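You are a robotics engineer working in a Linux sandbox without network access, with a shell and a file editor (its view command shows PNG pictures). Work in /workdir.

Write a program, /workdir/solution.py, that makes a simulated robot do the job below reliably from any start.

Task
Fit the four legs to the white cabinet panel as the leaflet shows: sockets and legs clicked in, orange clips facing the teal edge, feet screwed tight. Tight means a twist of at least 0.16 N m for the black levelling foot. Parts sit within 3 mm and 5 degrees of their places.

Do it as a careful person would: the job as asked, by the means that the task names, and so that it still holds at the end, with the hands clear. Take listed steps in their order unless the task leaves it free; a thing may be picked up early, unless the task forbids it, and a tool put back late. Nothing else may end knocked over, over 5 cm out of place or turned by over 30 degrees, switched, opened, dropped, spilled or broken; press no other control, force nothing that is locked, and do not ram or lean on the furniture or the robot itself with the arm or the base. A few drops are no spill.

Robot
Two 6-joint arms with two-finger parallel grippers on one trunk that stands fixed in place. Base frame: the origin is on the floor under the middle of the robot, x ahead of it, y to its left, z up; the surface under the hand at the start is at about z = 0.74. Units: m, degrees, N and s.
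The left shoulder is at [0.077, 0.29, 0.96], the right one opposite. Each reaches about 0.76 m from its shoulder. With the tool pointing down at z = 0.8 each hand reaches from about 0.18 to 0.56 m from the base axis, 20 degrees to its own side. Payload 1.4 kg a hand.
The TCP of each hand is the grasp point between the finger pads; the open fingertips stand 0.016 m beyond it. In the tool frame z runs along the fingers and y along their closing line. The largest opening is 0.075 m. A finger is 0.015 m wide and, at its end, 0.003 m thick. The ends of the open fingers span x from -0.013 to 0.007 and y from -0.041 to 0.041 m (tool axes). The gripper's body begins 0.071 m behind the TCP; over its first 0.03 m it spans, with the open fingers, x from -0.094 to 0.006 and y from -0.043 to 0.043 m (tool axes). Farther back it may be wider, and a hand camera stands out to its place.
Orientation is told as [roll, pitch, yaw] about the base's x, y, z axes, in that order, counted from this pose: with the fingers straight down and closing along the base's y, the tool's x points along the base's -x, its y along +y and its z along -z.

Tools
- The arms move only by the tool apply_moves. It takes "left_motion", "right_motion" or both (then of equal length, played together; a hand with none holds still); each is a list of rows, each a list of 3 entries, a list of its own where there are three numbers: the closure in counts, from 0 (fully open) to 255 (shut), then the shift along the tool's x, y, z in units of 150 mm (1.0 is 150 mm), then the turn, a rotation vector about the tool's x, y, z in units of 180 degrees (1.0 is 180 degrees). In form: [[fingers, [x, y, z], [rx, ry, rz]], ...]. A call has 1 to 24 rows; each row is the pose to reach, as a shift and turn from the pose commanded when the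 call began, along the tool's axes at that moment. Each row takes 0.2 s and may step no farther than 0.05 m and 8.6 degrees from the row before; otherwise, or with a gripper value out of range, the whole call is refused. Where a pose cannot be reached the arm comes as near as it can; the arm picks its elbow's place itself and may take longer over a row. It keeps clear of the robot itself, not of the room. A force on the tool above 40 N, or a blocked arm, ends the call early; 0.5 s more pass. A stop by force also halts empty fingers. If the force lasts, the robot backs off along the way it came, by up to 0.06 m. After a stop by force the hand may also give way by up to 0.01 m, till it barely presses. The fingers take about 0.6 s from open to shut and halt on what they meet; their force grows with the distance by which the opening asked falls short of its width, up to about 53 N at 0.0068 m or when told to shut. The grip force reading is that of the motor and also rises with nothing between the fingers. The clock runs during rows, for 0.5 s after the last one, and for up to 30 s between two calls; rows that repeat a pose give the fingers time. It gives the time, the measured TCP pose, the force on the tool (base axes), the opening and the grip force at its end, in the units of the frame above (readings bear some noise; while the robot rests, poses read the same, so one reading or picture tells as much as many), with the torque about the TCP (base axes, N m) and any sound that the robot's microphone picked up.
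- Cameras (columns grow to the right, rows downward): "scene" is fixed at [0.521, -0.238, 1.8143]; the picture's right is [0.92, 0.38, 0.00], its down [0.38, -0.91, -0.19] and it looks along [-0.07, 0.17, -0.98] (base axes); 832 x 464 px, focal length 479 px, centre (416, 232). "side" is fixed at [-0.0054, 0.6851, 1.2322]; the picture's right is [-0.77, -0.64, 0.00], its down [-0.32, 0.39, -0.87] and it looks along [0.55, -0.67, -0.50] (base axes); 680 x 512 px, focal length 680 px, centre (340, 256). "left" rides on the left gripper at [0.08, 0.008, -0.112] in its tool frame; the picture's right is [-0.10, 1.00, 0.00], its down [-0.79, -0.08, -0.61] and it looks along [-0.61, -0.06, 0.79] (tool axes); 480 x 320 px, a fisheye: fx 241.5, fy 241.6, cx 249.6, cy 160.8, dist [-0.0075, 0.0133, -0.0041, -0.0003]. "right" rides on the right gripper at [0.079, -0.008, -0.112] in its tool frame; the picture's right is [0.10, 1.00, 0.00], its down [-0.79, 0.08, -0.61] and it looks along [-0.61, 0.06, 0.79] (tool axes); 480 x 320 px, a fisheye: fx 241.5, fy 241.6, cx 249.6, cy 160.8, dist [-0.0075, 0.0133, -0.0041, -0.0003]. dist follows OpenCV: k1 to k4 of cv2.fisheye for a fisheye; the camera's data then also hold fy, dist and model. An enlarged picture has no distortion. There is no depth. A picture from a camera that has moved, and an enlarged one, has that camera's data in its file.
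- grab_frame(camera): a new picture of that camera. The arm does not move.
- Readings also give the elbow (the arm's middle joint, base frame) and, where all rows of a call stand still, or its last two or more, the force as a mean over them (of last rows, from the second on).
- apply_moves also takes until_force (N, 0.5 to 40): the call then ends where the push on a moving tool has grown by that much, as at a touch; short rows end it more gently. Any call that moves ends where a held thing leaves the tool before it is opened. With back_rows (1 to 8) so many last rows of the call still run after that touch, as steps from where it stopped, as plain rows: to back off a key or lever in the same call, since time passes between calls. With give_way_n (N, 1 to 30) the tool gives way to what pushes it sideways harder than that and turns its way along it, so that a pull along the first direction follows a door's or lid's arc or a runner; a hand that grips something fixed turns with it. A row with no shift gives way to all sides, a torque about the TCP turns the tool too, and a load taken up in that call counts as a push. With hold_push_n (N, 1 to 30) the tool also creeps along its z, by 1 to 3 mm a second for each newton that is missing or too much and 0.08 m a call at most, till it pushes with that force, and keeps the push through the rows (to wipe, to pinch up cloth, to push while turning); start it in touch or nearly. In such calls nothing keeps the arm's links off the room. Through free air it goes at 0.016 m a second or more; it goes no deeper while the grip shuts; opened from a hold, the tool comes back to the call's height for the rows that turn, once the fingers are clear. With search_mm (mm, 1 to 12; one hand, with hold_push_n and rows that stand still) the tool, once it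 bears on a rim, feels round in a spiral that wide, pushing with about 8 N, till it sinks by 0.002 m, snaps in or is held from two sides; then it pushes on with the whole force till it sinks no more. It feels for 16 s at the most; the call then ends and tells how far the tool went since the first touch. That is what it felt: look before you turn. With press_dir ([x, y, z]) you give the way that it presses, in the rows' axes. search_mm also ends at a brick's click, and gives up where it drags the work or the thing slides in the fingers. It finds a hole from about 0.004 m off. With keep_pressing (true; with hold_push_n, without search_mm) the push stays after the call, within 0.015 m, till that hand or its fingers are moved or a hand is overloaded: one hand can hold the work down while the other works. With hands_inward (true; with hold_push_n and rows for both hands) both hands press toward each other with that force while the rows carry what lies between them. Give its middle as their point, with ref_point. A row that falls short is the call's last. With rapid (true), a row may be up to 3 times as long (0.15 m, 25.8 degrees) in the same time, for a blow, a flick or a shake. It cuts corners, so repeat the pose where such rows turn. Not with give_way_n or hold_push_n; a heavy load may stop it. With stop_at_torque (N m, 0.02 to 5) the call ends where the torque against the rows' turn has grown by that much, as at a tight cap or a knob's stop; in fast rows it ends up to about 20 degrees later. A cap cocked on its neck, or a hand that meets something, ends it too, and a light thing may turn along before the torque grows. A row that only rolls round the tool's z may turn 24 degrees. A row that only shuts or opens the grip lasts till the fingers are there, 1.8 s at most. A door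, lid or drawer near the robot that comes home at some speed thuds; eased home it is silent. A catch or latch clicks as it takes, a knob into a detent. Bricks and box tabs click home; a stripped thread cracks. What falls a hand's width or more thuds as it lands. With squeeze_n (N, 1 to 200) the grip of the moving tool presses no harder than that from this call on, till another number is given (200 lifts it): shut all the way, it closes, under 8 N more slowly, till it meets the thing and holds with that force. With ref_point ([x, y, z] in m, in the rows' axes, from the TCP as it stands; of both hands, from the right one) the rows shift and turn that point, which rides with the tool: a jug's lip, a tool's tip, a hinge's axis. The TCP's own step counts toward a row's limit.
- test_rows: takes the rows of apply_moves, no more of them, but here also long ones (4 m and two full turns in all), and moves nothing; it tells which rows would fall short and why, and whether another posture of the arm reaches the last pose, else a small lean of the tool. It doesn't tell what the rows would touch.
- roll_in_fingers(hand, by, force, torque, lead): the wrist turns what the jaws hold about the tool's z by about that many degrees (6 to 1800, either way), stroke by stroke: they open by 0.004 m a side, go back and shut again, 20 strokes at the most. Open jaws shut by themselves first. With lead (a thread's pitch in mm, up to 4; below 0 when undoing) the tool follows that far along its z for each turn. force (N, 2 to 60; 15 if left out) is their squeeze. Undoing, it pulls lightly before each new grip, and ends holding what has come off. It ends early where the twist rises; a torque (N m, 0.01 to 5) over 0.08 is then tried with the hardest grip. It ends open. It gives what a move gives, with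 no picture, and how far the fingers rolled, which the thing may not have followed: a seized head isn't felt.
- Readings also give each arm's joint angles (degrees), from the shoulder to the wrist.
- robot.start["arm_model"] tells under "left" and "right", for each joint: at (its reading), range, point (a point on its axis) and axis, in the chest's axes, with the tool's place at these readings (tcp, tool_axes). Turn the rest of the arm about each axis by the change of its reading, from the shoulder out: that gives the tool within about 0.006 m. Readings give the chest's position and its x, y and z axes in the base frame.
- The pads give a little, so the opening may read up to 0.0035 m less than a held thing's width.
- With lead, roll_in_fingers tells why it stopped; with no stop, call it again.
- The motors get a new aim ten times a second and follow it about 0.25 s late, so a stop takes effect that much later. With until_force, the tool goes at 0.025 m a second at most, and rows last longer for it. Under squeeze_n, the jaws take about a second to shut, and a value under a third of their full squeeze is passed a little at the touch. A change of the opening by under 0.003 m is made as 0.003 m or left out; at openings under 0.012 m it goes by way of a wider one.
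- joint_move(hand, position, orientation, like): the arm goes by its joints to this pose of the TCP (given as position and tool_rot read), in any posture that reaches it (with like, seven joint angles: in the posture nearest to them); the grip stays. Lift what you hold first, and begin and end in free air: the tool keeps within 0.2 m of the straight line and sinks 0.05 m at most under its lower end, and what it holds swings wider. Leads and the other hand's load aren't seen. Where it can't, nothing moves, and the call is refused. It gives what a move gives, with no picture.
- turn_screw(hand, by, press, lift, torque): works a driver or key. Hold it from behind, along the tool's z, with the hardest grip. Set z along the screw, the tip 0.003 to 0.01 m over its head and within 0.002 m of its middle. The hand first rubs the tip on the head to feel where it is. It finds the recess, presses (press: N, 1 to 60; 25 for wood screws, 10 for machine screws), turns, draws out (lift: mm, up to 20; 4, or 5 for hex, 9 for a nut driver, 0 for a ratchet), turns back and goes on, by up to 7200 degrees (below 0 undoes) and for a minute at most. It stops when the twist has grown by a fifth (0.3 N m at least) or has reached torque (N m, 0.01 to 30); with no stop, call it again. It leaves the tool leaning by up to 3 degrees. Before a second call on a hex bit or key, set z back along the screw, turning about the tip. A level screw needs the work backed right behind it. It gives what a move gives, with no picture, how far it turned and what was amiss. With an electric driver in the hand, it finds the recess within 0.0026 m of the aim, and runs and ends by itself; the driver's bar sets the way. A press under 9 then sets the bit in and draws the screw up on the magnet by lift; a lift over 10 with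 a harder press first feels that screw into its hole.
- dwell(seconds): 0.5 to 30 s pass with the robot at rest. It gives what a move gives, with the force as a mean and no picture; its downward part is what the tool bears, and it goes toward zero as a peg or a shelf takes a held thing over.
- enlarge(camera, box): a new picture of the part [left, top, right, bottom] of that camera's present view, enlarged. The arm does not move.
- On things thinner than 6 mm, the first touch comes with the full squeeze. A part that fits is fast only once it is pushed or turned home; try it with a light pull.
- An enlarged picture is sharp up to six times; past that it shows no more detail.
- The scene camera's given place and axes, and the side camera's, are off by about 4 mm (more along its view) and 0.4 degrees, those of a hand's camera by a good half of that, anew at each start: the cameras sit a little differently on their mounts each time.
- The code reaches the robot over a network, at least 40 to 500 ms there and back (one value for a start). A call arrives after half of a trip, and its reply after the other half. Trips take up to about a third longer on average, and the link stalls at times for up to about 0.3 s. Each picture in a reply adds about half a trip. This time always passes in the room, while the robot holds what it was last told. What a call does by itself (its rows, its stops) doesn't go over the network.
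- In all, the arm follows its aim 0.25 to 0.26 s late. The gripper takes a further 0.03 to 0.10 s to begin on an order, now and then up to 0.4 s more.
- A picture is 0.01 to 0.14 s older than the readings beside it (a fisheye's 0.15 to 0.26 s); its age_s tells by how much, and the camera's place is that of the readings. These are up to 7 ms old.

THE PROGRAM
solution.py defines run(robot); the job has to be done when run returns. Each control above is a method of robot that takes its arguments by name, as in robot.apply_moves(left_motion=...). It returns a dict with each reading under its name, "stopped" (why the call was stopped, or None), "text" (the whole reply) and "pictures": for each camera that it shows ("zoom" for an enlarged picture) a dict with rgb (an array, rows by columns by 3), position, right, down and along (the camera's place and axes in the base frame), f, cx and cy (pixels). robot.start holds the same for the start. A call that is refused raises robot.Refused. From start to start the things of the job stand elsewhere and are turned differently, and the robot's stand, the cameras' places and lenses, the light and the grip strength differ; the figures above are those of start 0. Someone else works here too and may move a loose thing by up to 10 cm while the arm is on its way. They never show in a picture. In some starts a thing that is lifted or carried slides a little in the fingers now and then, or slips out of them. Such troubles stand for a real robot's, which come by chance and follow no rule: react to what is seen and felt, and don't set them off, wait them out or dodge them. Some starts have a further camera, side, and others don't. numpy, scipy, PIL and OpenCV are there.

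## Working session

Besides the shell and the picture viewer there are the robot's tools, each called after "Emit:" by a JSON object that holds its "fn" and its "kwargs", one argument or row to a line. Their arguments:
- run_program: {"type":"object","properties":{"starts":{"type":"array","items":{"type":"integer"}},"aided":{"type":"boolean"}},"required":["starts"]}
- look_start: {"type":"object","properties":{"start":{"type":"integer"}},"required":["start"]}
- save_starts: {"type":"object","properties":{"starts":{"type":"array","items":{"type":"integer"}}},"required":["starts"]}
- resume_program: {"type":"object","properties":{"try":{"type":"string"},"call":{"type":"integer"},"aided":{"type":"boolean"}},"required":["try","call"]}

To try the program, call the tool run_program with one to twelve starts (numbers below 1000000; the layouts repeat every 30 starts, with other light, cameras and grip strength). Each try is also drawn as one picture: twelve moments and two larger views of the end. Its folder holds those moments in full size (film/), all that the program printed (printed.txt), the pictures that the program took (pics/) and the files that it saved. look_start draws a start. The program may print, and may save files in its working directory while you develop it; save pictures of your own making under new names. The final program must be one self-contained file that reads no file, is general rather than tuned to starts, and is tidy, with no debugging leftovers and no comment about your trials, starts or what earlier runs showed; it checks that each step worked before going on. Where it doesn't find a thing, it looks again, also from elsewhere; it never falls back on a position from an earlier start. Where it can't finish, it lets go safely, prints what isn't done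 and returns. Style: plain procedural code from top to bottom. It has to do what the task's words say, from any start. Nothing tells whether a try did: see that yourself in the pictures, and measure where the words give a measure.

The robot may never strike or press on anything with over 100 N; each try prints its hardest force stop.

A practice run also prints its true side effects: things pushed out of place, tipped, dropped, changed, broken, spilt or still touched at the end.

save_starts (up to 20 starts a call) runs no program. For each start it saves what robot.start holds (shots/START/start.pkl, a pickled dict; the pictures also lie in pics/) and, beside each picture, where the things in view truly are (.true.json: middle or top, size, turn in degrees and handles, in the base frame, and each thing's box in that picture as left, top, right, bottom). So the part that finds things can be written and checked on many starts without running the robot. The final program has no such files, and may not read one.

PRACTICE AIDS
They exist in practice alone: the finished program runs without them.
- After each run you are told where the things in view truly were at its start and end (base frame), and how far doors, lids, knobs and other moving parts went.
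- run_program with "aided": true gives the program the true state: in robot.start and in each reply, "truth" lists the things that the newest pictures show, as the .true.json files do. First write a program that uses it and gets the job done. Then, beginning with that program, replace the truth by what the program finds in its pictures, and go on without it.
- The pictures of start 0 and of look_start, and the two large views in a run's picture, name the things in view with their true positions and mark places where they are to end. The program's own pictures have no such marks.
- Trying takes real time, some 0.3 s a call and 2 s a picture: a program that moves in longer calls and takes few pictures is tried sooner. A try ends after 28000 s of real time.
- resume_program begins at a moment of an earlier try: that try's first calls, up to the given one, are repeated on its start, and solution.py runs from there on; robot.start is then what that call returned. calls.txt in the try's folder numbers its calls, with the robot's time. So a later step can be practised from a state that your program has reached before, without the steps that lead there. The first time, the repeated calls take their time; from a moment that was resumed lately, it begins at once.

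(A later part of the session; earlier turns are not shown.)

```bash
cd /workdir && ls && wc -l src/*.py && cat src/a_core.py src/b_shapes.py
```

```text
dev_base.py
e1.py
e10.py
e2.py
e3.py
e4.py
e5.py
e6.py
e7.py
e8.py
e9.py
ed.py
errmodel.py
exp.py
exp1.py
exp2.py
exp_a.py
kin_test.py
lagan.py
lg.sh
lib0.py
mk.sh
mk_layouts.py
mk_layouts2.py
o1.txt
o2.txt
offl.py
pics
plansim.py
pnp0.py
probe.py
rs.py
rs2.py
runs
sc1.py
sheet.py
shots
solution.py
src
src_033
src_037
src_044
src_052
start0
t1.py
t10.py
t11.py
t12.py
t13.py
t14.py
t15.py
t16.py
t17.py
t18.py
t19.py
t2.py
t20.py
t21.py
t22.py
t23.py
t24.py
t25.py
t26.py
t27.py
t28.py
t3.py
t30.py
t31.py
t32.py
t33.py
t34.py
t35.py
t36.py
t37.py
t38.py
t39.py
t4.py
t40.py
t41.py
t42.py
t43.py
t44.py
t45.py
t46.py
t47.py
t48.py
t49.py
t5.py
t50.py
t51.py
t52.py
t53.py
t54.py
t55.py
t6.py
t7.py
t8.py
t9.py
truth.py
v
x_settle.py
   329 src/a_core.py
   122 src/b_shapes.py
   409 src/c_vision.py
   390 src/d_plan.py
   814 src/e_job.py
   174 src/z_dev.py
  2238 total
"""Fit four legs to the cabinet panel: sockets, legs, clips, feet.

Poses are 4 x 4 matrices in the base frame; lengths are in m and angles in rad.
"""
import cv2
import numpy as np
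from scipy.optimize import least_squares
from scipy.spatial.transform import Rotation

DEG = np.pi / 180
TABLE, TABLE_WIDTH = 0.74, 0.794
UP = np.array([0.0, 0.0, 1.0])
HANDS = ("left", "right")

# What the program knows at present; run() fills these in.
JOB = {}
ARM = {}


class Setback(Exception):
    """A step did not work out and has to be tried anew."""


# ---------------------------------------------------------------- poses

def shift(x=0.0, y=0.0, z=0.0):
    steps = np.stack(np.broadcast_arrays(x, y, z), -1)
    pose = np.tile(np.eye(4), steps.shape[:-1] + (1, 1))
    pose[..., :3, 3] = steps
    return pose


def spin(axis, angle):
    i, j = {"x": (1, 2), "y": (2, 0), "z": (0, 1)}[axis]
    pose = np.tile(np.eye(4), np.shape(angle) + (1, 1))
    pose[..., i, i] = pose[..., j, j] = np.cos(angle)
    pose[..., j, i] = np.sin(angle)
    pose[..., i, j] = -np.sin(angle)
    return pose


def pose_of(vector):
    """The pose for a shift and a rotation vector."""
    pose = shift(*vector[:3])
    pose[:3, :3] = Rotation.from_rotvec(vector[3:]).as_matrix()
    return pose


def vector_of(pose):
    return np.concatenate([pose[..., :3, 3], Rotation.from_matrix(pose[..., :3, :3]).as_rotvec()], -1)


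def inverse(pose):
    return np.linalg.inv(pose)


def carry(pose, points):
    """Points given in a frame, seen from outside it."""
    return np.asarray(points) @ np.swapaxes(pose[..., :3, :3], -1, -2) + (
        pose[..., None, :3, 3] if np.ndim(points) > 1 else pose[..., :3, 3])


def length(vectors):
    return np.linalg.norm(vectors, axis=-1)


def unit(vectors):
    return vectors / np.maximum(length(vectors), 1e-12)[..., None]


def wrap(angle):
    return (angle + np.pi) % (2 * np.pi) - np.pi


def heading(pose):
    return np.arctan2(pose[1, 0], pose[0, 0])


def tilt_of(pose):
    """In degrees."""
    return np.arccos(np.clip(pose[2, 2], -1, 1)) / DEG


def pointing(azimuth, tilt):
    """Fingers down, then swung toward the azimuth by tilt, which lowers the hand's camera."""
    return spin("z", azimuth) @ spin("y", np.pi - tilt)


# ---------------------------------------------------------------- the arms

SHOULDER = {"left": np.array([0.06, 0.3, 0.96]), "right": np.array([0.06, -0.3, 0.96])}
SHOULDER_LINK, UPPER_ARM, FOREARM, WRIST_LINK, ELBOW_BEND = 0.02, 0.264, 0.2523, 0.074, 13.76 * DEG
TOOL = shift(0.044, 0, 0.1663)
JOINT_AXES = (2, 1, 1, 1, 0, 2)
JOINT_LOW = np.array([-140, -84, 24, -85, -85, -115]) * DEG
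JOINT_HIGH = np.array([140, 114, 171, 85, 85, 115]) * DEG
LINK_MASS = np.array([1.47, 0.98, 0.47, 0.4, 0.7])
STIFFNESS = np.array([80.0, 80.0, 80.0, 10.0, 10.0, 10.0])
SAG = np.array([0.03, 0.03, 0.1, 0.28, 0.25, 0.2]) * DEG
FRICTION = np.array([0.12, 0.38, 0.3, 0.28, 0.2, 0.17]) * DEG
# Spread of an arm's errors: joint zeros, sag, place of the shoulder, place of the camera.
ERROR_SPREAD = np.concatenate([
    np.array([1, 1, 1, 4, 2, 4]) * DEG, np.array([0.001, 0.02, 0.04, 0.08, 0.08, 0.001]) * DEG,
    [0.015, 0.01, 0.01, 0.5 * DEG, DEG, 0.01 * DEG], [0.002, 0.002, 0.004], [0.25 * DEG] * 3])
FULL_GAP = 0.075


def links(hand, q):
    """The frames of the six joints and of the tool."""
    q = np.moveaxis(q, -1, 0)
    steps = [shift(*SHOULDER[hand]) @ spin("z", q[0]), shift(SHOULDER_LINK) @ spin("y", q[1]),
             shift(z=UPPER_ARM) @ spin("y", q[2] - ELBOW_BEND), shift(z=FOREARM) @ spin("y", q[3] + ELBOW_BEND),
             shift(z=WRIST_LINK) @ spin("x", q[4]), spin("z", q[5]), TOOL]
    frames = [steps[0]]
    for step in steps[1:]:
        frames.append(frames[-1] @ step)
    return np.stack(frames, -3)


def joints(hand, tool):
    """Joint angles for tool poses; out of reach, the elbow comes out straight and so beyond its range."""
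    x, y, z = np.moveaxis((tool @ inverse(TOOL))[..., :3, 3] - SHOULDER[hand], -1, 0)
    pan = np.arctan2(y, x)
    turned = spin("z", -pan) @ tool
    pitch = np.arctan2(turned[..., 0, 2], turned[..., 2, 2]) % (2 * np.pi)
    wrist = spin("y", -pitch) @ turned
    out, up = np.hypot(x, y) - SHOULDER_LINK - WRIST_LINK * np.sin(pitch), z - WRIST_LINK * np.cos(pitch)
    elbow = np.arccos(np.clip((out**2 + up**2 - UPPER_ARM**2 - FOREARM**2) / (2 * UPPER_ARM * FOREARM), -1, 1))
    lift = np.arctan2(out, up) - np.arctan2(FOREARM * np.sin(elbow), UPPER_ARM + FOREARM * np.cos(elbow))
    return np.stack([pan, lift, elbow + ELBOW_BEND, pitch - lift - elbow - ELBOW_BEND,
                     np.arctan2(-wrist[..., 1, 2], wrist[..., 2, 2]),
                     np.arctan2(-wrist[..., 0, 1], wrist[..., 0, 0])], -1)


def slack(q):
    """How far the joints are from the ends of their ranges."""
    return np.minimum(q - JOINT_LOW, JOINT_HIGH - q).min(-1)


def torques(frames, point, force):
    """Joint torques from a force at a point."""
    axes = np.stack([frames[..., j, :3, axis] for j, axis in enumerate(JOINT_AXES)], -2)
    return (axes * np.cross(point[..., None, :] - frames[..., :6, :3, 3], force)).sum(-1)


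def sag(hand, q, errors):
    frames = links(hand, q)
    at, tool = frames[..., :3, 3], frames[..., 5, :, :]
    middles = [(at[..., k, :] + at[..., k + 1, :]) / 2 for k in (1, 2, 3)]
    middles += [carry(tool, (0, 0, 0.02)), carry(tool, (0.012, 0, 0.08))]
    load = sum(torques(frames, middle, -9.81 * mass * UP) * (np.arange(6) <= k + 1)
               for k, (middle, mass) in enumerate(zip(middles, LINK_MASS)))
    return load * (SAG + errors[6:12])


def mount(hand, errors):
    return shift(*SHOULDER[hand]) @ pose_of(errors[12:18]) @ shift(*-SHOULDER[hand])


def true_links(hand, q, errors=None):
    """Where the arm truly is when its motors read q."""
    errors = ARM[hand]["errors"] if errors is None else errors
    return mount(hand, errors) @ links(hand, q + errors[:6] + sag(hand, q, errors))


def motor_angles(hand, tool, force=None, point=(0, 0, 0)):
    """What to tell the motors so that the tool truly gets there and presses with that force at that point of it.

    For a pose out of reach, all angles lie far beyond their ranges.
    """
    errors = ARM[hand]["errors"]
    q = joints(hand, inverse(mount(hand, errors)) @ tool)
    aim = q - errors[:6] - sag(hand, q, errors)
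    if force is not None:
        frames = links(hand, q)
        aim += torques(frames, carry(frames[..., 6, :, :], point), force) * (1 / STIFFNESS + SAG)
    return np.where(q[..., 2:3] > ELBOW_BEND + 1e-6, aim, -np.pi)


# ---------------------------------------------------------------- talking to the robot

def ask(control, **arguments):
    """Call the robot and keep its latest readings and what it heard."""
    reply = getattr(JOB["robot"], control)(**arguments)
    if "left_position" in reply:
        JOB["readings"] = reply
    JOB["snaps"] += "snap" in str(reply.get("heard", ""))
    return reply


def reading(hand, name):
    return np.array(JOB["readings"][f"{hand}_{name}"])


def read_pose(hand):
    pose = shift(*reading(hand, "position"))
    pose[:3, :3] = Rotation.from_euler("xyz", reading(hand, "tool_rot"), degrees=True).as_matrix()
    return pose @ pointing(0, 0)


def read_angles(hand):
    return joints(hand, read_pose(hand))


def tool_pose(hand):
    return true_links(hand, read_angles(hand))[6]


def small_steps(hand, waypoints, pace):
    """Joint angles, one set a row, along straight lines in joint space through the waypoints."""
    rows, last = [], ARM[hand]["aim"]
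    for q in waypoints:
        poses = links(hand, np.linspace(last, q, 13))[:, 6]
        moves = vector_of(inverse(poses[:-1]) @ poses[1:])
        count = max(12 * length(moves[:, :3]).max() / 0.047, 12 * length(moves[:, 3:]).max() / (8.2 * DEG),
                    np.abs(q - last)[:3].max() / (6.5 * DEG))
        rows += list(np.linspace(last, q, max(int(np.ceil(count / pace)), 1) + 1)[1:])
        last = q
    return rows


def drive(hand, waypoints, pace=1.0, rest=0, **options):
    """Move through the waypoints (motor angles). Returns why the arm stopped early, or None."""
    arm = ARM[hand]
    if slack(np.array(waypoints)).min() < -30 * DEG:
        raise Setback(f"the {hand} arm does not reach there")
    todo = small_steps(hand, np.clip(waypoints, JOINT_LOW, JOINT_HIGH), pace)
    todo += todo[-1:] * rest
    while todo:
        moves = vector_of(inverse(links(hand, arm["aim"])[6]) @ links(hand, np.array(todo[:24]))[:, 6])
        count = int(np.argmax(np.append(length(moves[:, 3:]) > 170 * DEG, True)))
        rows = [[arm["fingers"], (move[:3] / 0.15).tolist(), (move[3:] / np.pi).tolist()] for move in moves[:count]]
        reply = ask("apply_moves", **{hand + "_motion": rows}, **options)
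        trouble = reply["stopped"] or next((key for key in reply if "out of reach" in key), None)
        if trouble:
            # The aim that rows count from is now unknown, so set it anew.
            joint_move(hand, np.clip(read_angles(hand), JOINT_LOW + DEG / 4, JOINT_HIGH - DEG / 4))
            return trouble
        arm["aim"], todo = todo[count - 1], todo[count:]
    return None


def move(hand, waypoints, pace=1.0, rest=0):
    trouble = drive(hand, waypoints, pace, rest)
    if trouble:
        raise Setback(f"the {hand} arm stopped: {trouble}")


def set_fingers(hand, gap):
    """Open to that gap, or with 0 shut with the full force."""
    counts = int(round(255 * (1 - gap / FULL_GAP)))
    if counts != ARM[hand]["fingers"]:
        ARM[hand]["fingers"] = counts
        drive(hand, [ARM[hand]["aim"]], rest=3)


def gap_of(hand):
    return float(reading(hand, "finger_gap"))


def joint_move(hand, q):
    pose = links(hand, q)[6]
    angles = Rotation.from_matrix((pose @ pointing(0, 0))[:3, :3]).as_euler("xyz", degrees=True)
    reply = ask("joint_move", hand=hand, position=pose[:3, 3].tolist(), orientation=angles.tolist())
    ARM[hand]["aim"] = read_angles(hand) if reply["stopped"] else q


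# ---------------------------------------------------------------- pictures

def camera_pose(picture):
    pose = shift(*picture["position"])
    pose[:3, :3] = np.array([picture["right"], picture["down"], picture["along"]]).T
    return pose


def view_of(picture, pose):
    return {"rgb": np.asarray(picture["rgb"], np.float32), "pose": pose, "f": picture["f"],
            "centre": np.array([picture["cx"], picture["cy"]]), "hidden": []}


def project(view, points):
    seen = carry(inverse(view["pose"]), points)
    return seen[..., :2] / np.maximum(seen[..., 2:], 1e-3) * view["f"] + view["centre"]


def sample(image, pixels):
    """Image values at pixel positions of shape (rows, columns, 2)."""
    pixels = (pixels - 0.5).astype(np.float32)
    return cv2.remap(image, pixels[..., 0], pixels[..., 1], cv2.INTER_LINEAR, borderMode=cv2.BORDER_REPLICATE)


def within(view, pixels, margin=2):
    return ((pixels > margin) & (pixels < np.array(view["rgb"].shape[1::-1]) - margin)).all(-1)


def scene_view(box=None):
    if box is None:
        picture = ask("grab_frame", camera="scene")["pictures"]["scene"]
    else:
        picture = ask("enlarge", camera="scene", box=[int(round(edge)) for edge in box])["pictures"]["zoom"]
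    return view_of(picture, shift(z=JOB["scene_lift"]) @ camera_pose(picture))


def fisheye_pixels(hand, tool, points):
    lens = ARM[hand]["lens"]
    seen = carry(inverse(tool @ ARM[hand]["camera"]), points)
    return unit(seen[..., :2]) * np.arctan2(length(seen[..., :2]), seen[..., 2])[..., None] * lens[0] + lens[1:]


def hand_view(hand, points, margin=8):
    """An enlarged picture from the hand's camera that takes in these points, taken with the arm at rest."""
    arm = ARM[hand]
    for _ in range(4):
        tool = tool_pose(hand)
        pixels = fisheye_pixels(hand, tool, points)
        low = np.clip(pixels.min(0) - margin, (70, 0), (350, 240))
        high = np.clip(pixels.max(0) + margin, low + 80, (430, 320))
        picture = ask("enlarge", camera=hand, box=[int(edge) for edge in (*low, *high)])["pictures"]["zoom"]
        on_camera = inverse(read_pose(hand) @ arm["camera"]) @ camera_pose(picture)
        if length(on_camera[:3, 3]) < 0.003:
            break
        ask("dwell", seconds=1.0)
    view = view_of(picture, tool @ arm["camera"] @ pose_of(arm["errors"][18:]) @ on_camera)
    view["on_camera"] = on_camera
    for side in (-1, 1):
        finger = [(x, side * (gap_of(hand) / 2 + y), z) for x, z, thick in FINGER for y in (-0.002, thick + 0.002)]
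        view["hidden"].append(project(view, carry(tool, finger)))
    view["hidden"].append(project(view, carry(tool, box_corners(GRIPPER_BODY))))
    return view


# ---------------------------------------------------------------- shapes

# Tubes round the z axis: inner radius, outer radius, bottom, top. Boxes: two opposite corners.
TUBES = {
    "socket": [(0, 0.0073, 0, 0.012), (0, 0.0275, 0.012, 0.016), (0.0175, 0.0217, 0.016, 0.040)],
    "leg": [(0, 0.016, 0, 0.064), (0, 0.0155, 0.064, 0.100)],
    "clip": [(0.0168, 0.022, 0, 0.016)],
    "foot": [(0.0168, 0.021, 0, 0.024), (0, 0.0278, 0.024, 0.034)],
    "shoulder": [(0, 0.06, -0.1, 0.065)],
    "mast": [(0, 0.06, 0.8, 1.8)],
}
BOXES = {
    "clip": [((0.021, -0.006, 0, 0.036, 0.006, 0.016)), ((0.036, -0.022, 0, 0.040, 0.022, 0.016))],
    "panel": [(-0.12, -0.15, -0.018, 0.126, 0.15, 0)],
    "rack": [(-0.032, -0.078, -0.016, 0.032, 0.078, 0)],
    "leaflet": [(0, -0.21, -0.02, 0.3, 0.21, 0)],
    "beam": [(-0.08, -0.43, 0.80, 0.165, 0.43, 0.872)],
    "table": [(-2, -2, -1, 2, 2, 0)],
    "cabinet": [(0.1, -1, -0.5, 1.2, -0.015, 0.185)],
}
BODY = [{"kind": "beam", "pose": np.eye(4)}, {"kind": "mast", "pose": np.eye(4)}] + [
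    {"kind": "shoulder", "pose": shift(*SHOULDER[hand])} for hand in HANDS]
HEIGHT = {"socket": 0.040, "leg": 0.100, "clip": 0.016, "foot": 0.034, "panel": 0, "beam": 0.872}
NEEDED = {"socket": 4, "leg": 4, "clip": 2, "foot": 4}
PITCH = 0.004
# The tilts at which a part can come to rest, and at which it may lean on something after a fall.
RESTS = {"socket": (0, 29, 104, 180), "leg": (90, 0), "clip": (0,), "foot": (0, 74, 180)}
LEANS = {"socket": range(15, 180, 25), "leg": (65, 78, 102, 115), "clip": (-20, 20), "foot": range(15, 180, 25)}
# The panel's frame lies in the middle of its white top, with x toward the teal edge.
PANEL_TOP = TABLE + 0.018
HOLES = np.array([(x, y, 0) for x in (-0.075, 0.075) for y in (-0.105, 0.105)])
# Corners of a finger in the tool frame: x, z and its thickness there.
FINGER = ((0.008, 0.018, 0.003), (-0.009, 0.018, 0.003), (0.008, -0.072, 0.024), (-0.094, -0.052, 0.024))
FINGERTIP = np.array([(x, y, 0.016) for x in (-0.008, 0.007) for y in (-0.003, 0.003)])
GRIPPER_BODY = (-0.1, -0.06, -0.105, 0.012, 0.06, -0.069)
CAMERA_TILT = 38 * DEG


def circle(radius, z, count):
    angles = np.arange(count) * 2 * np.pi / count
    return np.stack([radius * np.cos(angles), radius * np.sin(angles), np.full(count, z)], -1)


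def box_corners(box):
    return np.array([(box[i], box[j], box[k]) for i in (0, 3) for j in (1, 4) for k in (2, 5)])


def hull_points(kind, count=12):
    """Points that span a thing."""
    rings = [circle(outer, z, count) for _, outer, *ends in TUBES.get(kind, []) for z in ends]
    return np.concatenate(rings + [box_corners(box) for box in BOXES.get(kind, [])])


def outline(thing):
    return carry(thing["pose"], hull_points(thing["kind"]))


def middle(kind, pose):
    return carry(pose, (0, 0, HEIGHT[kind] / 2))


def distance(kind, points):
    """How far points in a thing's own frame lie outside it."""
    radius, z = np.hypot(points[..., 0], points[..., 1]), points[..., 2]
    excesses = [np.stack([np.maximum(radius - outer, (inner or -1) - radius), np.maximum(low - z, z - high)], -1)
                for inner, outer, low, high in TUBES.get(kind, [])]
    excesses += [np.maximum(np.array(box[:3]) - points, points - box[3:]) for box in BOXES.get(kind, [])]
    return np.min([length(np.maximum(excess, 0)) + np.minimum(excess.max(-1), 0) for excess in excesses], 0)


def first_hit(kind, eye, rays):
    """How far unit rays from the eye go till they meet a thing, in its own frame."""
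    rays = np.where(np.abs(rays) < 1e-9, 1e-9, rays)
    flat = (rays[:, :2] ** 2).sum(1)
    nearest = -rays[:, :2] @ eye[:2] / flat
    passing = eye[:2] @ eye[:2] - nearest**2 * flat
    hits = []
    for inner, outer, low, high in TUBES.get(kind, []):
        bore, body = (np.sqrt(np.maximum(radius**2 - passing, 0) / flat) for radius in (inner, outer - 5e-5))
        ends = (np.array([[low + 5e-5], [high - 5e-5]]) - eye[2]) / rays[:, 2]
        enter, leave = np.maximum(ends.min(0), nearest - body), np.minimum(ends.max(0), nearest + body)
        enter = np.where(np.abs(enter - nearest) < bore, nearest + bore, enter)
        hits.append(np.where(enter < leave, enter, np.inf))
    for box in BOXES.get(kind, []):
        ends = (np.reshape(box, (2, 1, 3)) + [[[5e-5]], [[-5e-5]]] - eye) / rays
        enter, leave = ends.min(0).max(1), ends.max(0).min(1)
        hits.append(np.where(enter < leave, enter, np.inf))
    return np.min(hits, 0)


def lines(ends, spacing):
    """Points and directions along straight edges."""
    points, ways = [], []
    for start, end in np.array(ends, float).reshape(-1, 2, 3):
        count = max(int(length(end - start) / spacing), 1)
        points.append(start + (end - start) * (np.arange(count)[:, None] + 0.5) / count)
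        ways.append(np.tile(unit(end - start), (count, 1)))
    return points, ways


def edges(kind, eye, spacing):
    """Points and directions along a thing's sharp edges and, as seen from the eye, its round sides."""
    if kind == "panel":
        corners = [(-0.12, -0.15, 0), (0.12, -0.15, 0), (0.12, 0.15, 0), (-0.12, 0.15, 0)]
        points, ways = lines([(corners[k - 1], corners[k]) for k in range(4)], spacing)
        ring = circle(0.0077, 0, 20)
        return points + [hole + ring for hole in HOLES], ways + [unit(np.cross(ring, UP))] * 4
    ends, rings = [], []
    for inner, outer, low, high in TUBES.get(kind, []):
        rings += [circle(radius, z, int(2 * np.pi * radius / spacing))
                  for radius in (inner, outer) for z in (low, high)
                  if radius and not any(other[1] > outer and z in other[2:] for other in TUBES[kind])]
        for side in (-1, 1):
            angle = np.arctan2(eye[1], eye[0]) + side * np.arccos(outer / max(length(eye[:2]), outer))
            ends += [(outer * np.cos(angle), outer * np.sin(angle), z) for z in (low, high)]
    for box in BOXES.get(kind, []):
        corners = box_corners(box)
        ends += [corners[n] for k in range(8) for bit in (1, 2, 4) if not k & bit for n in (k, k + bit)]
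    points, ways = lines(ends, spacing)
    return points + rings, ways + [unit(np.cross(UP, ring)) for ring in rings]
```

```bash
cd /workdir && cat src/c_vision.py
```

```text
# ---------------------------------------------------------------- fitting shapes to pictures

def tones(view, kind):
    """Three images: one that is higher on this kind of thing than around it, the brightness, and their scale."""
    key = kind if kind in ("panel", "clip") else "grey"
    if key not in view:
        rgb = cv2.GaussianBlur(view["rgb"], (0, 0), 0.6)
        mix = {"panel": (0.3, 0, 0.7), "clip": (1.6, -2.4, 0), "grey": (-2.5, 0, 1.6)}[key]
        view[key] = rgb @ np.float32(mix), rgb.sum(2), cv2.blur(rgb.mean(2), (7, 7)) + 25
    return view[key]


def hide(view, things):
    """Leave out of later fits the parts of the picture that these things cover."""
    covered = [project(view, 1.04 * points - 0.04 * points.mean(0)) for points in map(outline, things)
               if carry(inverse(view["pose"]), points.mean(0))[2] > 0.05]
    mask = np.zeros(view["rgb"].shape[:2], np.uint8)
    for pixels in view["hidden"] + covered:
        cv2.fillConvexPoly(mask, cv2.convexHull(np.clip(pixels, -3000, 3000).astype(np.int32)), 1)
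    view["open"] = 1 - cv2.dilate(mask, np.ones((5, 5))).astype(np.float32)
    view["open"][[0, 1, -2, -1]] = view["open"][:, [0, 1, -2, -1]] = 0


def pixel_size(view, point):
    return length(point - view["pose"][:3, 3]) / view["f"]


def visible_edges(view, kind, pose, spacing):
    """Edge points in view, their pixels, the normals there (outward on the outline) and which are outline."""
    eye = carry(inverse(pose), view["pose"][:3, 3])
    points, ways = map(np.concatenate, edges(kind, eye, spacing))
    rays = unit(points - eye)
    across = np.cross(rays, ways)
    keep, across = length(across) > 0.2, unit(across)
    outer = np.ones(len(points), bool)
    if kind != "panel":
        def free(offset):
            return np.isinf(first_hit(kind, eye, unit(points + offset * across - eye)))
        near = 3.5 * pixel_size(view, pose[:3, 3])
        ahead, behind = free(0.0001), free(-0.0002)
        outer = ahead != behind
        keep &= (first_hit(kind, eye, rays) > length(points - eye) - 0.0005) & (outer | ~(free(near) | free(-near)))
        across[behind] *= -1
    world = carry(pose, points[keep])
    pixels = project(view, world)
    normals = unit(project(view, carry(pose, (points + 1e-4 * ways)[keep])) - pixels)[:, ::-1] * (1, -1)
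    outward = project(view, carry(pose, (points + 1e-4 * across)[keep])) - pixels
    normals *= np.sign((normals * outward).sum(1))[:, None]
    shown = carry(inverse(view["pose"]), world)[:, 2] > 0.03
    return world[shown], pixels[shown], normals[shown], outer[keep][shown]


def edge_steps(view, kind, pixels, normals, outer, half):
    """The step in tone across each edge point, at several places of each.

    A grey part may be lighter or darker than what lies behind it, unless that is known to be the table.
    """
    tone, light = (sample(image, pixels - half * normals[:, None]) - sample(image, pixels + half * normals[:, None])
                   for image in tones(view, kind)[:2])
    if kind not in ("panel", "clip"):
        plain = on_table(on_ray(view, pixels.mean(1), TABLE), 0.004) & view.get("plain", True)
        tone = np.where(plain[:, None], tone, np.hypot(tone, 0.25 * light))
    return np.where(outer[:, None], tone, np.abs(light)) * sample(view["open"], pixels)


def rough_match(view, kind, pose, reach):
    """Slide a thing level within reach to where the picture bears it out best. Returns the pose and its merit."""
    _, pixels, normals, outer = visible_edges(view, kind, pose, 0.005)
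    if len(pixels) < 8:
        return pose, 0.0
    step = max(0.002, reach / 17)
    grid = np.arange(-reach, reach + 1e-6, step)
    slides = np.stack(np.meshgrid(grid, grid, [0.0]), -1).reshape(-1, 3)
    centre = middle(kind, pose)
    moved = pixels[:, None] + project(view, centre + slides) - project(view, centre)
    steps = edge_steps(view, kind, moved, normals, outer, max(0.8 * step / pixel_size(view, centre), 1.3))
    merits = (np.clip(steps / sample(tones(view, kind)[2], moved) / 0.35, -0.3, 1) - 0.3).sum(0)
    return shift(*slides[merits.argmax()]) @ pose, merits.max()


def fit(view, kind, pose, spread, reaches, axes=np.eye(3)):
    """Refine a pose on the picture's edges, searching ever nearer (reaches, in m).

    The spread tells how far it may be off in shift and turn, along these axes. Returns the pose, the
    share of the visible outline that was found, how many points that outline has, and a merit.
    """
    centre = middle(kind, pose)
    size, frame = pixel_size(view, centre), shift(*centre)
    frame[:3, :3] = axes
    start, change, prior = inverse(frame) @ pose, np.zeros(6), np.diag(1 / np.square(spread))
    result = {"kind": kind, "pose": pose, "share": 0.0, "outline": 0, "merit": -99.0}
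    for reach in reaches:
        reach = max(reach / size, 2.0)
        points, pixels, normals, outer = visible_edges(view, kind, pose, 0.004 if kind == "panel" else 0.002)
        if len(points) < 8:
            return result
        offsets = np.arange(-np.ceil(reach), np.ceil(reach) + 0.1, 0.5)
        places = pixels[:, None] + offsets[:, None] * normals[:, None]
        steps = np.maximum(edge_steps(view, kind, places, normals, outer, 1.0), 0)
        best = (np.sqrt(steps) * np.exp(-0.5 * (offsets / reach) ** 2)).argmax(1)
        around = np.clip(best[:, None] + np.arange(-3, 4), 0, len(offsets) - 1)
        peaks = np.take_along_axis(steps, around, 1)
        strength = peaks.max(1) / sample(tones(view, kind)[2], pixels[:, None])[:, 0]
        peaks = np.maximum(peaks - 0.5 * peaks.max(1, keepdims=True), 0) + 1e-9
        misses = (peaks * offsets[around]).sum(1) / peaks.sum(1)
        shown = sample(view["open"], pixels[:, None])[:, 0] > 0.99
        trust = np.clip(strength / 0.12 - 0.5, 0, 1) * np.where(outer, 1, 0.3) * shown
        slopes = np.stack([((project(view, points + 1e-5 * axis) - pixels) * normals).sum(1) / 1e-5
                           for axis in axes.T], 1)
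        slopes = np.hstack([slopes, np.cross(carry(inverse(frame), points) - change[:3], slopes)])
        step = np.zeros(6)
        for scale in (reach, reach / 2, reach / 3, reach / 4):
            weights = trust / (scale**2 + (misses - slopes @ step) ** 2)
            information = slopes.T * weights @ slopes / 3
            step = np.linalg.solve(information + prior, slopes.T * weights @ misses / 3 - prior @ change)
        change = change + step
        pose = frame @ pose_of(change) @ start
        found = trust * (np.abs(misses - slopes @ step) < max(0.0007 / size, 1.4))
    count = max((outer & shown).sum(), 1)
    merit = found[outer].sum() - 0.5 * count + (found / 0.3 - 0.45)[~outer & shown].sum() * 0.5
    return {"kind": kind, "pose": pose, "share": found[outer].sum() / count, "outline": count, "merit": merit}


# ---------------------------------------------------------------- finding things

def support(point):
    """The height of what lies under a point: the panel, a rack or the table."""
    for thing in JOB["fixtures"] + [JOB["panel"]]:
        local = carry(inverse(thing["pose"]), point) * (1, 1, 0)
        if thing["kind"] in ("panel", "rack") and distance(thing["kind"], local) <= 0:
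            return thing["pose"][2, 3], thing["kind"]
    return TABLE, "table"


def resting(kind, point, tilt, azimuth):
    """The pose of a part that rests at that tilt with its middle over the point."""
    pose = spin("z", azimuth) @ spin("y", tilt * DEG) @ shift(z=-HEIGHT[kind] / 2)
    height, under = support(point)
    sunk = 0.012 if (kind, tilt, under) == ("socket", 0, "rack") else 0
    return shift(point[0], point[1], height - sunk - carry(pose, hull_points(kind))[:, 2].min()) @ pose


def on_ray(view, pixels, z):
    """The points at height z that show at these pixels."""
    rays = np.insert((pixels - view["centre"]) / view["f"], 2, 1, -1) @ view["pose"][:3, :3].T
    return view["pose"][:3, 3] + rays * (z - view["pose"][2, 3]) / np.minimum(rays[..., 2:], -1e-3)


def end_for_end(leg):
    return leg @ shift(z=HEIGHT["leg"]) @ spin("y", np.pi)


def ridges(view, leg):
    """How plainly the ridges of a thread show at the top of a leg with this pose."""
    eye = carry(inverse(leg), view["pose"][:3, 3])
    around, z = np.meshgrid(np.arctan2(eye[1], eye[0]) + np.linspace(-0.8, 0.8, 7), np.linspace(0.069, 0.097, 57),
                            indexing="ij")
    pixels = project(view, carry(leg, np.stack([0.0155 * np.cos(around), 0.0155 * np.sin(around), z], -1)))
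    shades = np.diff(np.log(sample(tones(view, "leg")[1], pixels) + 30)) * sample(view["open"], pixels)[:, 1:]
    return np.abs(shades @ (np.hanning(56) * np.exp(2j * np.pi * z[0, 1:] / PITCH))).mean()


def thread_up(view, leg, guesses):
    """Turn a leg's pose so that its top is the threaded end. A guess is overruled only by plain ridges."""
    alike = [guess[:3, 2] @ leg[:3, 2] for guess in guesses if abs(guess[:3, 2] @ leg[:3, 2]) > 0.7]
    leg = end_for_end(leg) if sum(alike) < 0 else leg
    bar = 3 * ridges(view, leg) + 0.1 if alike else ridges(view, leg)
    return end_for_end(leg) if ridges(view, end_for_end(leg)) > bar else leg


def best_fit(view, kind, point, reach, guesses, tilts):
    """The best fit of a part of this kind near the point, lying at one of these tilts or posed as guessed."""
    trials = []
    for tilt in tilts:
        turns = 24 if kind == "clip" else 1 if tilt % 180 == 0 else 18 if kind == "leg" else 12
        for azimuth in np.arange(turns) * (np.pi if kind == "leg" else 2 * np.pi) / turns:
            height = middle(kind, resting(kind, point, tilt, azimuth))[2]
            pose = resting(kind, on_ray(view, project(view, point), height), tilt, azimuth)
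            trials.append((*rough_match(view, kind, pose, reach), tilt))
    trials.sort(key=lambda trial: -trial[1])
    ranked = [trial[2] for trial in trials]
    spread = (0.005, 0.005, 0.0015, 0.06, 0.06, 0.2) if tilts == RESTS[kind] else (0.005, 0.005, 0.004, 0.2, 0.2, 0.2)
    reaches = (0.004, 0.003, 0.002, 0.001, 0.001)
    parts = [fit(view, kind, rough_match(view, kind, pose, share * reach)[0], spread, reaches)
             for pose in guesses for share in (0, 0.3, 1)]
    for rank, (pose, _, tilt) in enumerate(trials):
        if rank < 2 or ranked.index(tilt) == rank and rank < 16:
            parts.append(fit(view, kind, pose, spread, reaches))
            parts[-1]["merit"] -= 18 * (tilt == 180)
    return max(parts, key=lambda part: part["merit"])


def turned_like(kind, pose, other):
    """A part's pose with its middle where it is, but turned as the other pose."""
    return shift(*middle(kind, pose) - middle(kind, other)) @ other


def match(view, kind, point, reach, guesses=()):
    """Find a part of this kind near the point. A hand's camera also finds one in deep shade, or one that leans."""
    part = best_fit(view, kind, point, reach, guesses, RESTS[kind])
    for other, tilts in ((dict(view, plain=False), RESTS[kind]), (view, LEANS[kind])):
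        if "on_camera" in view and part["share"] < 0.8:
            trial = best_fit(other, kind, point, reach, guesses, tilts)
            agrees = length(outline(trial).mean(0) - outline(part).mean(0)) < 0.004
            if trial["merit"] > max(part["merit"] + 10, 30) and trial["share"] > (0.7 if agrees else 0.88):
                part = trial
    if kind == "foot" and tilt_of(part["pose"]) < 9:
        upright = turned_like(kind, part["pose"], np.eye(4))
        part["pose"] = fit(view, kind, upright, (0.005, 0.005, 0.0015, 0.003, 0.003, 0.2), (0.002, 0.001))["pose"]
    if kind == "leg":
        part["pose"] = thread_up(view, part["pose"], guesses)
    return part


def blobs(view, mask, smallest, largest):
    """Points on the table where the mask is thickest, within these radii."""
    depth = cv2.distanceTransform(mask.astype(np.uint8), cv2.DIST_L2, 5)
    points = []
    while len(points) < 60:
        row, column = np.unravel_index(depth.argmax(), depth.shape)
        point = on_ray(view, np.array([column, row]) + 0.5, TABLE + 0.018)
        radius = depth[row, column]
        if radius < max(smallest / pixel_size(view, point), 2):
            break
        if radius * pixel_size(view, point) < largest:
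            points.append(point)
        cv2.circle(depth, (int(column), int(row)), int(1.6 * radius) + 1, 0, -1)
    return points


def is_seen(part):
    return part["share"] > 0.55 and part["share"] * part["outline"] > 45


def filling(view, mask, part):
    """How much of a part's inside the mask takes up."""
    centre = middle(part["kind"], part["pose"])
    points = centre + np.multiply.outer((0.3, 0.5, 0.7), carry(part["pose"], hull_points(part["kind"])) - centre)
    shown = sample(view["open"], project(view, points))
    return (sample(mask.astype(np.float32), project(view, points)) * shown).sum() / max(shown.sum(), 1)


def covers(thing, point):
    """Whether a point lies in a thing, or among the props behind the leaflet."""
    kind, local = thing["kind"], carry(inverse(thing["pose"]), point)
    if kind == "leaflet":
        return local[2] < 0.006 and abs(local[1]) < 0.24
    return distance(kind, local) < 0.006 or kind in RESTS and length(local - HEIGHT[kind] / 2 * UP) < 0.025


def count_of(kind, place):
    return sum(part["kind"] == kind for part in JOB[place])


def parts_in(view, known):
    """The loose parts in a picture, beside the things known already."""
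    hide(view, known)
    red, green, blue = cv2.split(np.log(cv2.GaussianBlur(view["rgb"], (0, 0), 1.2) + 10))
    pixels = np.stack(np.meshgrid(*map(np.arange, red.shape[::-1])), -1)
    table = on_table(on_ray(view, pixels, TABLE + 0.018), -0.005) & (view["open"] > 0)
    if table.sum() < 2000:
        return []
    wood = np.percentile((red - blue)[table], 65)
    is_wood = table & (np.abs(red - blue - wood) < 0.1)
    darkness = np.median(red[is_wood]) - red
    grey = (wood - red + blue + 0.25 * np.clip(darkness - 0.5, 0, 1) > 0.28) & (darkness > -0.1) & (green - red < 0.2)
    orange = (table & (red - green > np.median((red - green)[is_wood]) + 0.26)).astype(np.uint8)
    for contour in cv2.findContours(orange, cv2.RETR_EXTERNAL, cv2.CHAIN_APPROX_SIMPLE)[0]:
        cv2.fillConvexPoly(orange, cv2.convexHull(contour), 1)
    found = []
    for kinds, mask, smallest in ((("clip",), orange > 0, 0.008), (("socket", "foot", "leg"), grey, 0.012)):
        kinds = [kind for kind in kinds if count_of(kind, "fitted") < NEEDED[kind]]
        for point in blobs(view, mask & table, smallest, 0.036) if kinds else ():
            if any(covers(part, point) for part in found):
                continue
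            part = max((match(view, kind, point, 0.034 if kind == "leg" else 0.014) for kind in kinds),
                       key=lambda part: part["merit"])
            point = middle(part["kind"], part["pose"])
            is_new = on_table(point, -0.02) and not any(covers(other, point) for other in found + known)
            if is_new and is_seen(part) and part["share"] * filling(view, mask, part) > 0.42:
                found.append(part)
    return found


def find_board(view, likeness, corners, xs, ys, turns):
    """Where a flat thing with these corners stands out most among the places given: contrast and pose."""
    points, ways = map(np.concatenate, lines([(corners[k - 1], corners[k]) for k in range(4)], 0.03))
    inward = corners.mean(0) - points
    inward = 0.008 * unit(inward - ways * (inward * ways).sum(1, keepdims=True))
    x, y = (grid.ravel() for grid in np.meshgrid(xs, ys))
    best = (-1.0, None)
    for turn in turns * DEG:
        poses = shift(x, y) @ spin("z", turn)
        inner, outer = (project(view, carry(poses, points + side * inward)) for side in (1, -1))
        steps = np.clip(sample(likeness, inner) - sample(likeness, outer), -0.2, 0.4) * within(view, outer)
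        if steps.mean(1).max() > best[0]:
            best = steps.mean(1).max(), poses[steps.mean(1).argmax()]
    return best


def top_corners(kind):
    return box_corners(BOXES[kind][0])[[1, 3, 7, 5]]


def find_panel(view):
    """Find the white panel anywhere before the robot, and which of its long edges is the teal one."""
    corners = top_corners("panel") + PANEL_TOP * UP
    contrast, pose = find_board(view, np.log(tones(view, "panel")[0] + 25), corners, np.arange(0.25, 0.75, 0.008),
                                np.arange(-0.3, 0.3, 0.008), np.arange(0, 180, 4))
    pose = shift(z=PANEL_TOP) @ pose
    label = np.stack(np.meshgrid(np.linspace(0.095, 0.125, 9), np.linspace(-0.04, 0.04, 15), 0.0), -1)[:, :, 0]
    teal = [np.diff(np.log(sample(view["rgb"], project(view, carry(pose, label * (side, 1, 1)))) + 10))[..., 0].mean()
            for side in (1, -1)]
    move_panel(pose @ spin("z", np.pi * (teal[1] > teal[0])))
    hide(view, JOB["fitted"])
    panel = fit(view, "panel", JOB["panel"]["pose"], (0.01, 0.01, 0.01, 0.003, 0.003, 0.1),
                (0.012, 0.008, 0.005, 0.003, 0.002, 0.001))
    if panel["share"] < 0.6 or abs(teal[1] - teal[0]) < 0.05:
        raise Setback("the panel is not to be seen")
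    move_panel(panel["pose"])


def move_panel(pose):
    """Take this as the panel's pose, set level, with all that is fitted to it."""
    pose = shift(pose[0, 3], pose[1, 3], PANEL_TOP) @ spin("z", heading(pose))
    change = pose @ inverse(JOB["panel"]["pose"])
    for thing in JOB["fitted"] + [JOB["panel"]]:
        thing["pose"] = change @ thing["pose"]


def find_table(view):
    """The x of the table's front edge and the y of its left and right edges; it is darker beyond them."""
    x, y = JOB["panel"]["pose"][:2, 3]
    xs, ys = np.arange(x + 0.2, 0.12, -0.002), np.arange(y - 0.52, y + 0.52, 0.002)
    pixels = project(view, np.stack(np.meshgrid(xs, ys, TABLE, indexing="ij"), -1)[:, :, 0])
    green = np.ma.array(np.log(sample(view["rgb"], pixels)[..., 1] + 10), mask=sample(view["open"], pixels) < 0.99)

    def drops(image):
        steps = np.ma.sort(image[:, :-9] - np.ma.maximum(image[:, 3:-6], image[:, 9:]), 0)
        usual = steps[steps.count(0) * 7 // 10, np.arange(steps.shape[1])].filled(0)
        return np.pad(np.clip(usual, 0, 0.3) * (steps.count(0) > 40), (1, 8))

    span = round(TABLE_WIDTH / 0.002)
    right = np.argmax(drops(green[:200])[span:] + drops(green[:200, ::-1])[::-1][:-span])
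    fronts = drops(green[:, right:right + span].T) * (xs < x - 0.13)
    return xs[np.argmax(np.append(fronts[:-1] > 0.14, True))], ys[right + span], ys[right]


def on_table(point, inset):
    front, left, right = JOB["table"]
    return (point[..., 0] > front + inset) & (point[..., 0] < 0.9) & (
        point[..., 1] < left - inset) & (point[..., 1] > right + inset)


def find_fixtures(view):
    """The racks, the leaflet, the table and the cabinet along its right edge."""
    x, y = JOB["panel"]["pose"][:2, 3]
    fixtures = []
    red, green, blue = cv2.split(np.log(cv2.GaussianBlur(view["rgb"], (0, 0), 1.5) + 10))
    for side in (-1, 1):
        contrast, pose = find_board(view, green - blue, top_corners("rack") + (TABLE + 0.016) * UP,
                                    x + np.arange(-0.2, 0.2, 0.005), y + side * np.arange(0.14, 0.36, 0.005),
                                    np.arange(0, 180, 4))
        if contrast > 0.2:
            fixtures.append({"kind": "rack", "pose": shift(z=TABLE + 0.016) @ pose})
    lean = shift(z=TABLE) @ spin("y", -60 * DEG)
    paper = cv2.morphologyEx(blue - red + 0.3 * blue, cv2.MORPH_CLOSE, np.ones((5, 5)))
    contrast, pose = find_board(view, paper, carry(lean, top_corners("leaflet")), x + np.arange(0.12, 0.42, 0.006),
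                                y + np.arange(-0.25, 0.25, 0.008), np.arange(-24, 25, 2))
    fixtures.append({"kind": "leaflet", "pose": pose @ lean})
    hide(view, fixtures + [JOB["panel"]])
    JOB["table"] = find_table(view)
    return fixtures + [{"kind": "table", "pose": shift(z=TABLE)},
                       {"kind": "cabinet", "pose": shift(0, JOB["table"][2], TABLE)}]


def find_trunk(view):
    """The robot's own trunk as the scene camera has it, which is off by as much as all else that it sees."""
    hide(view, [])
    beam = fit(dict(view, plain=False), "beam", np.eye(4), (0.008, 0.008, 1e-4, 1e-4, 1e-4, 0.004),
               (0.016, 0.012, 0.008, 0.005, 0.003))
    return [dict(thing, pose=beam["pose"] @ thing["pose"]) for thing in BODY]


def sharp_scene(whole):
    """The scene camera's picture, pieced together from enlarged ones where the work lies."""
    size = np.array(whole["rgb"].shape[1::-1])
    zoom = min((whole["pose"][2, 3] - TABLE) / whole["f"] / 0.001, 6)
    view = {"rgb": cv2.resize(whole["rgb"], None, fx=zoom, fy=zoom), "pose": whole["pose"], "f": whole["f"] * zoom,
            "centre": whole["centre"] * zoom, "hidden": []}
    points = np.stack(np.meshgrid(np.arange(0.1, 0.9, 0.02), np.arange(-0.7, 0.7, 0.02), TABLE), -1).reshape(-1, 3)
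    pixels = project(whole, points[on_table(points, -0.06)])
    pixels, tile = pixels[within(whole, pixels)], size / zoom
    low, high = pixels.min(0), pixels.max(0)
    starts = [np.linspace(first, max(last - span, first), int((last - first) / span) + 1)
              for first, last, span in zip(low, high, tile)]
    for corner in np.stack(np.meshgrid(*starts), -1).reshape(-1, 2):
        if ((pixels > corner) & (pixels < corner + tile)).all(1).any():
            paste(view, scene_view([*corner, *np.minimum(corner + tile, size)]))
    return view


def paste(view, piece):
    scale = view["f"] / piece["f"]
    offset = view["centre"] - 0.5 - scale * (piece["centre"] - 0.5)
    cv2.warpAffine(piece["rgb"], np.c_[scale * np.eye(2), offset], view["rgb"].shape[1::-1], view["rgb"],
                   borderMode=cv2.BORDER_TRANSPARENT)
```

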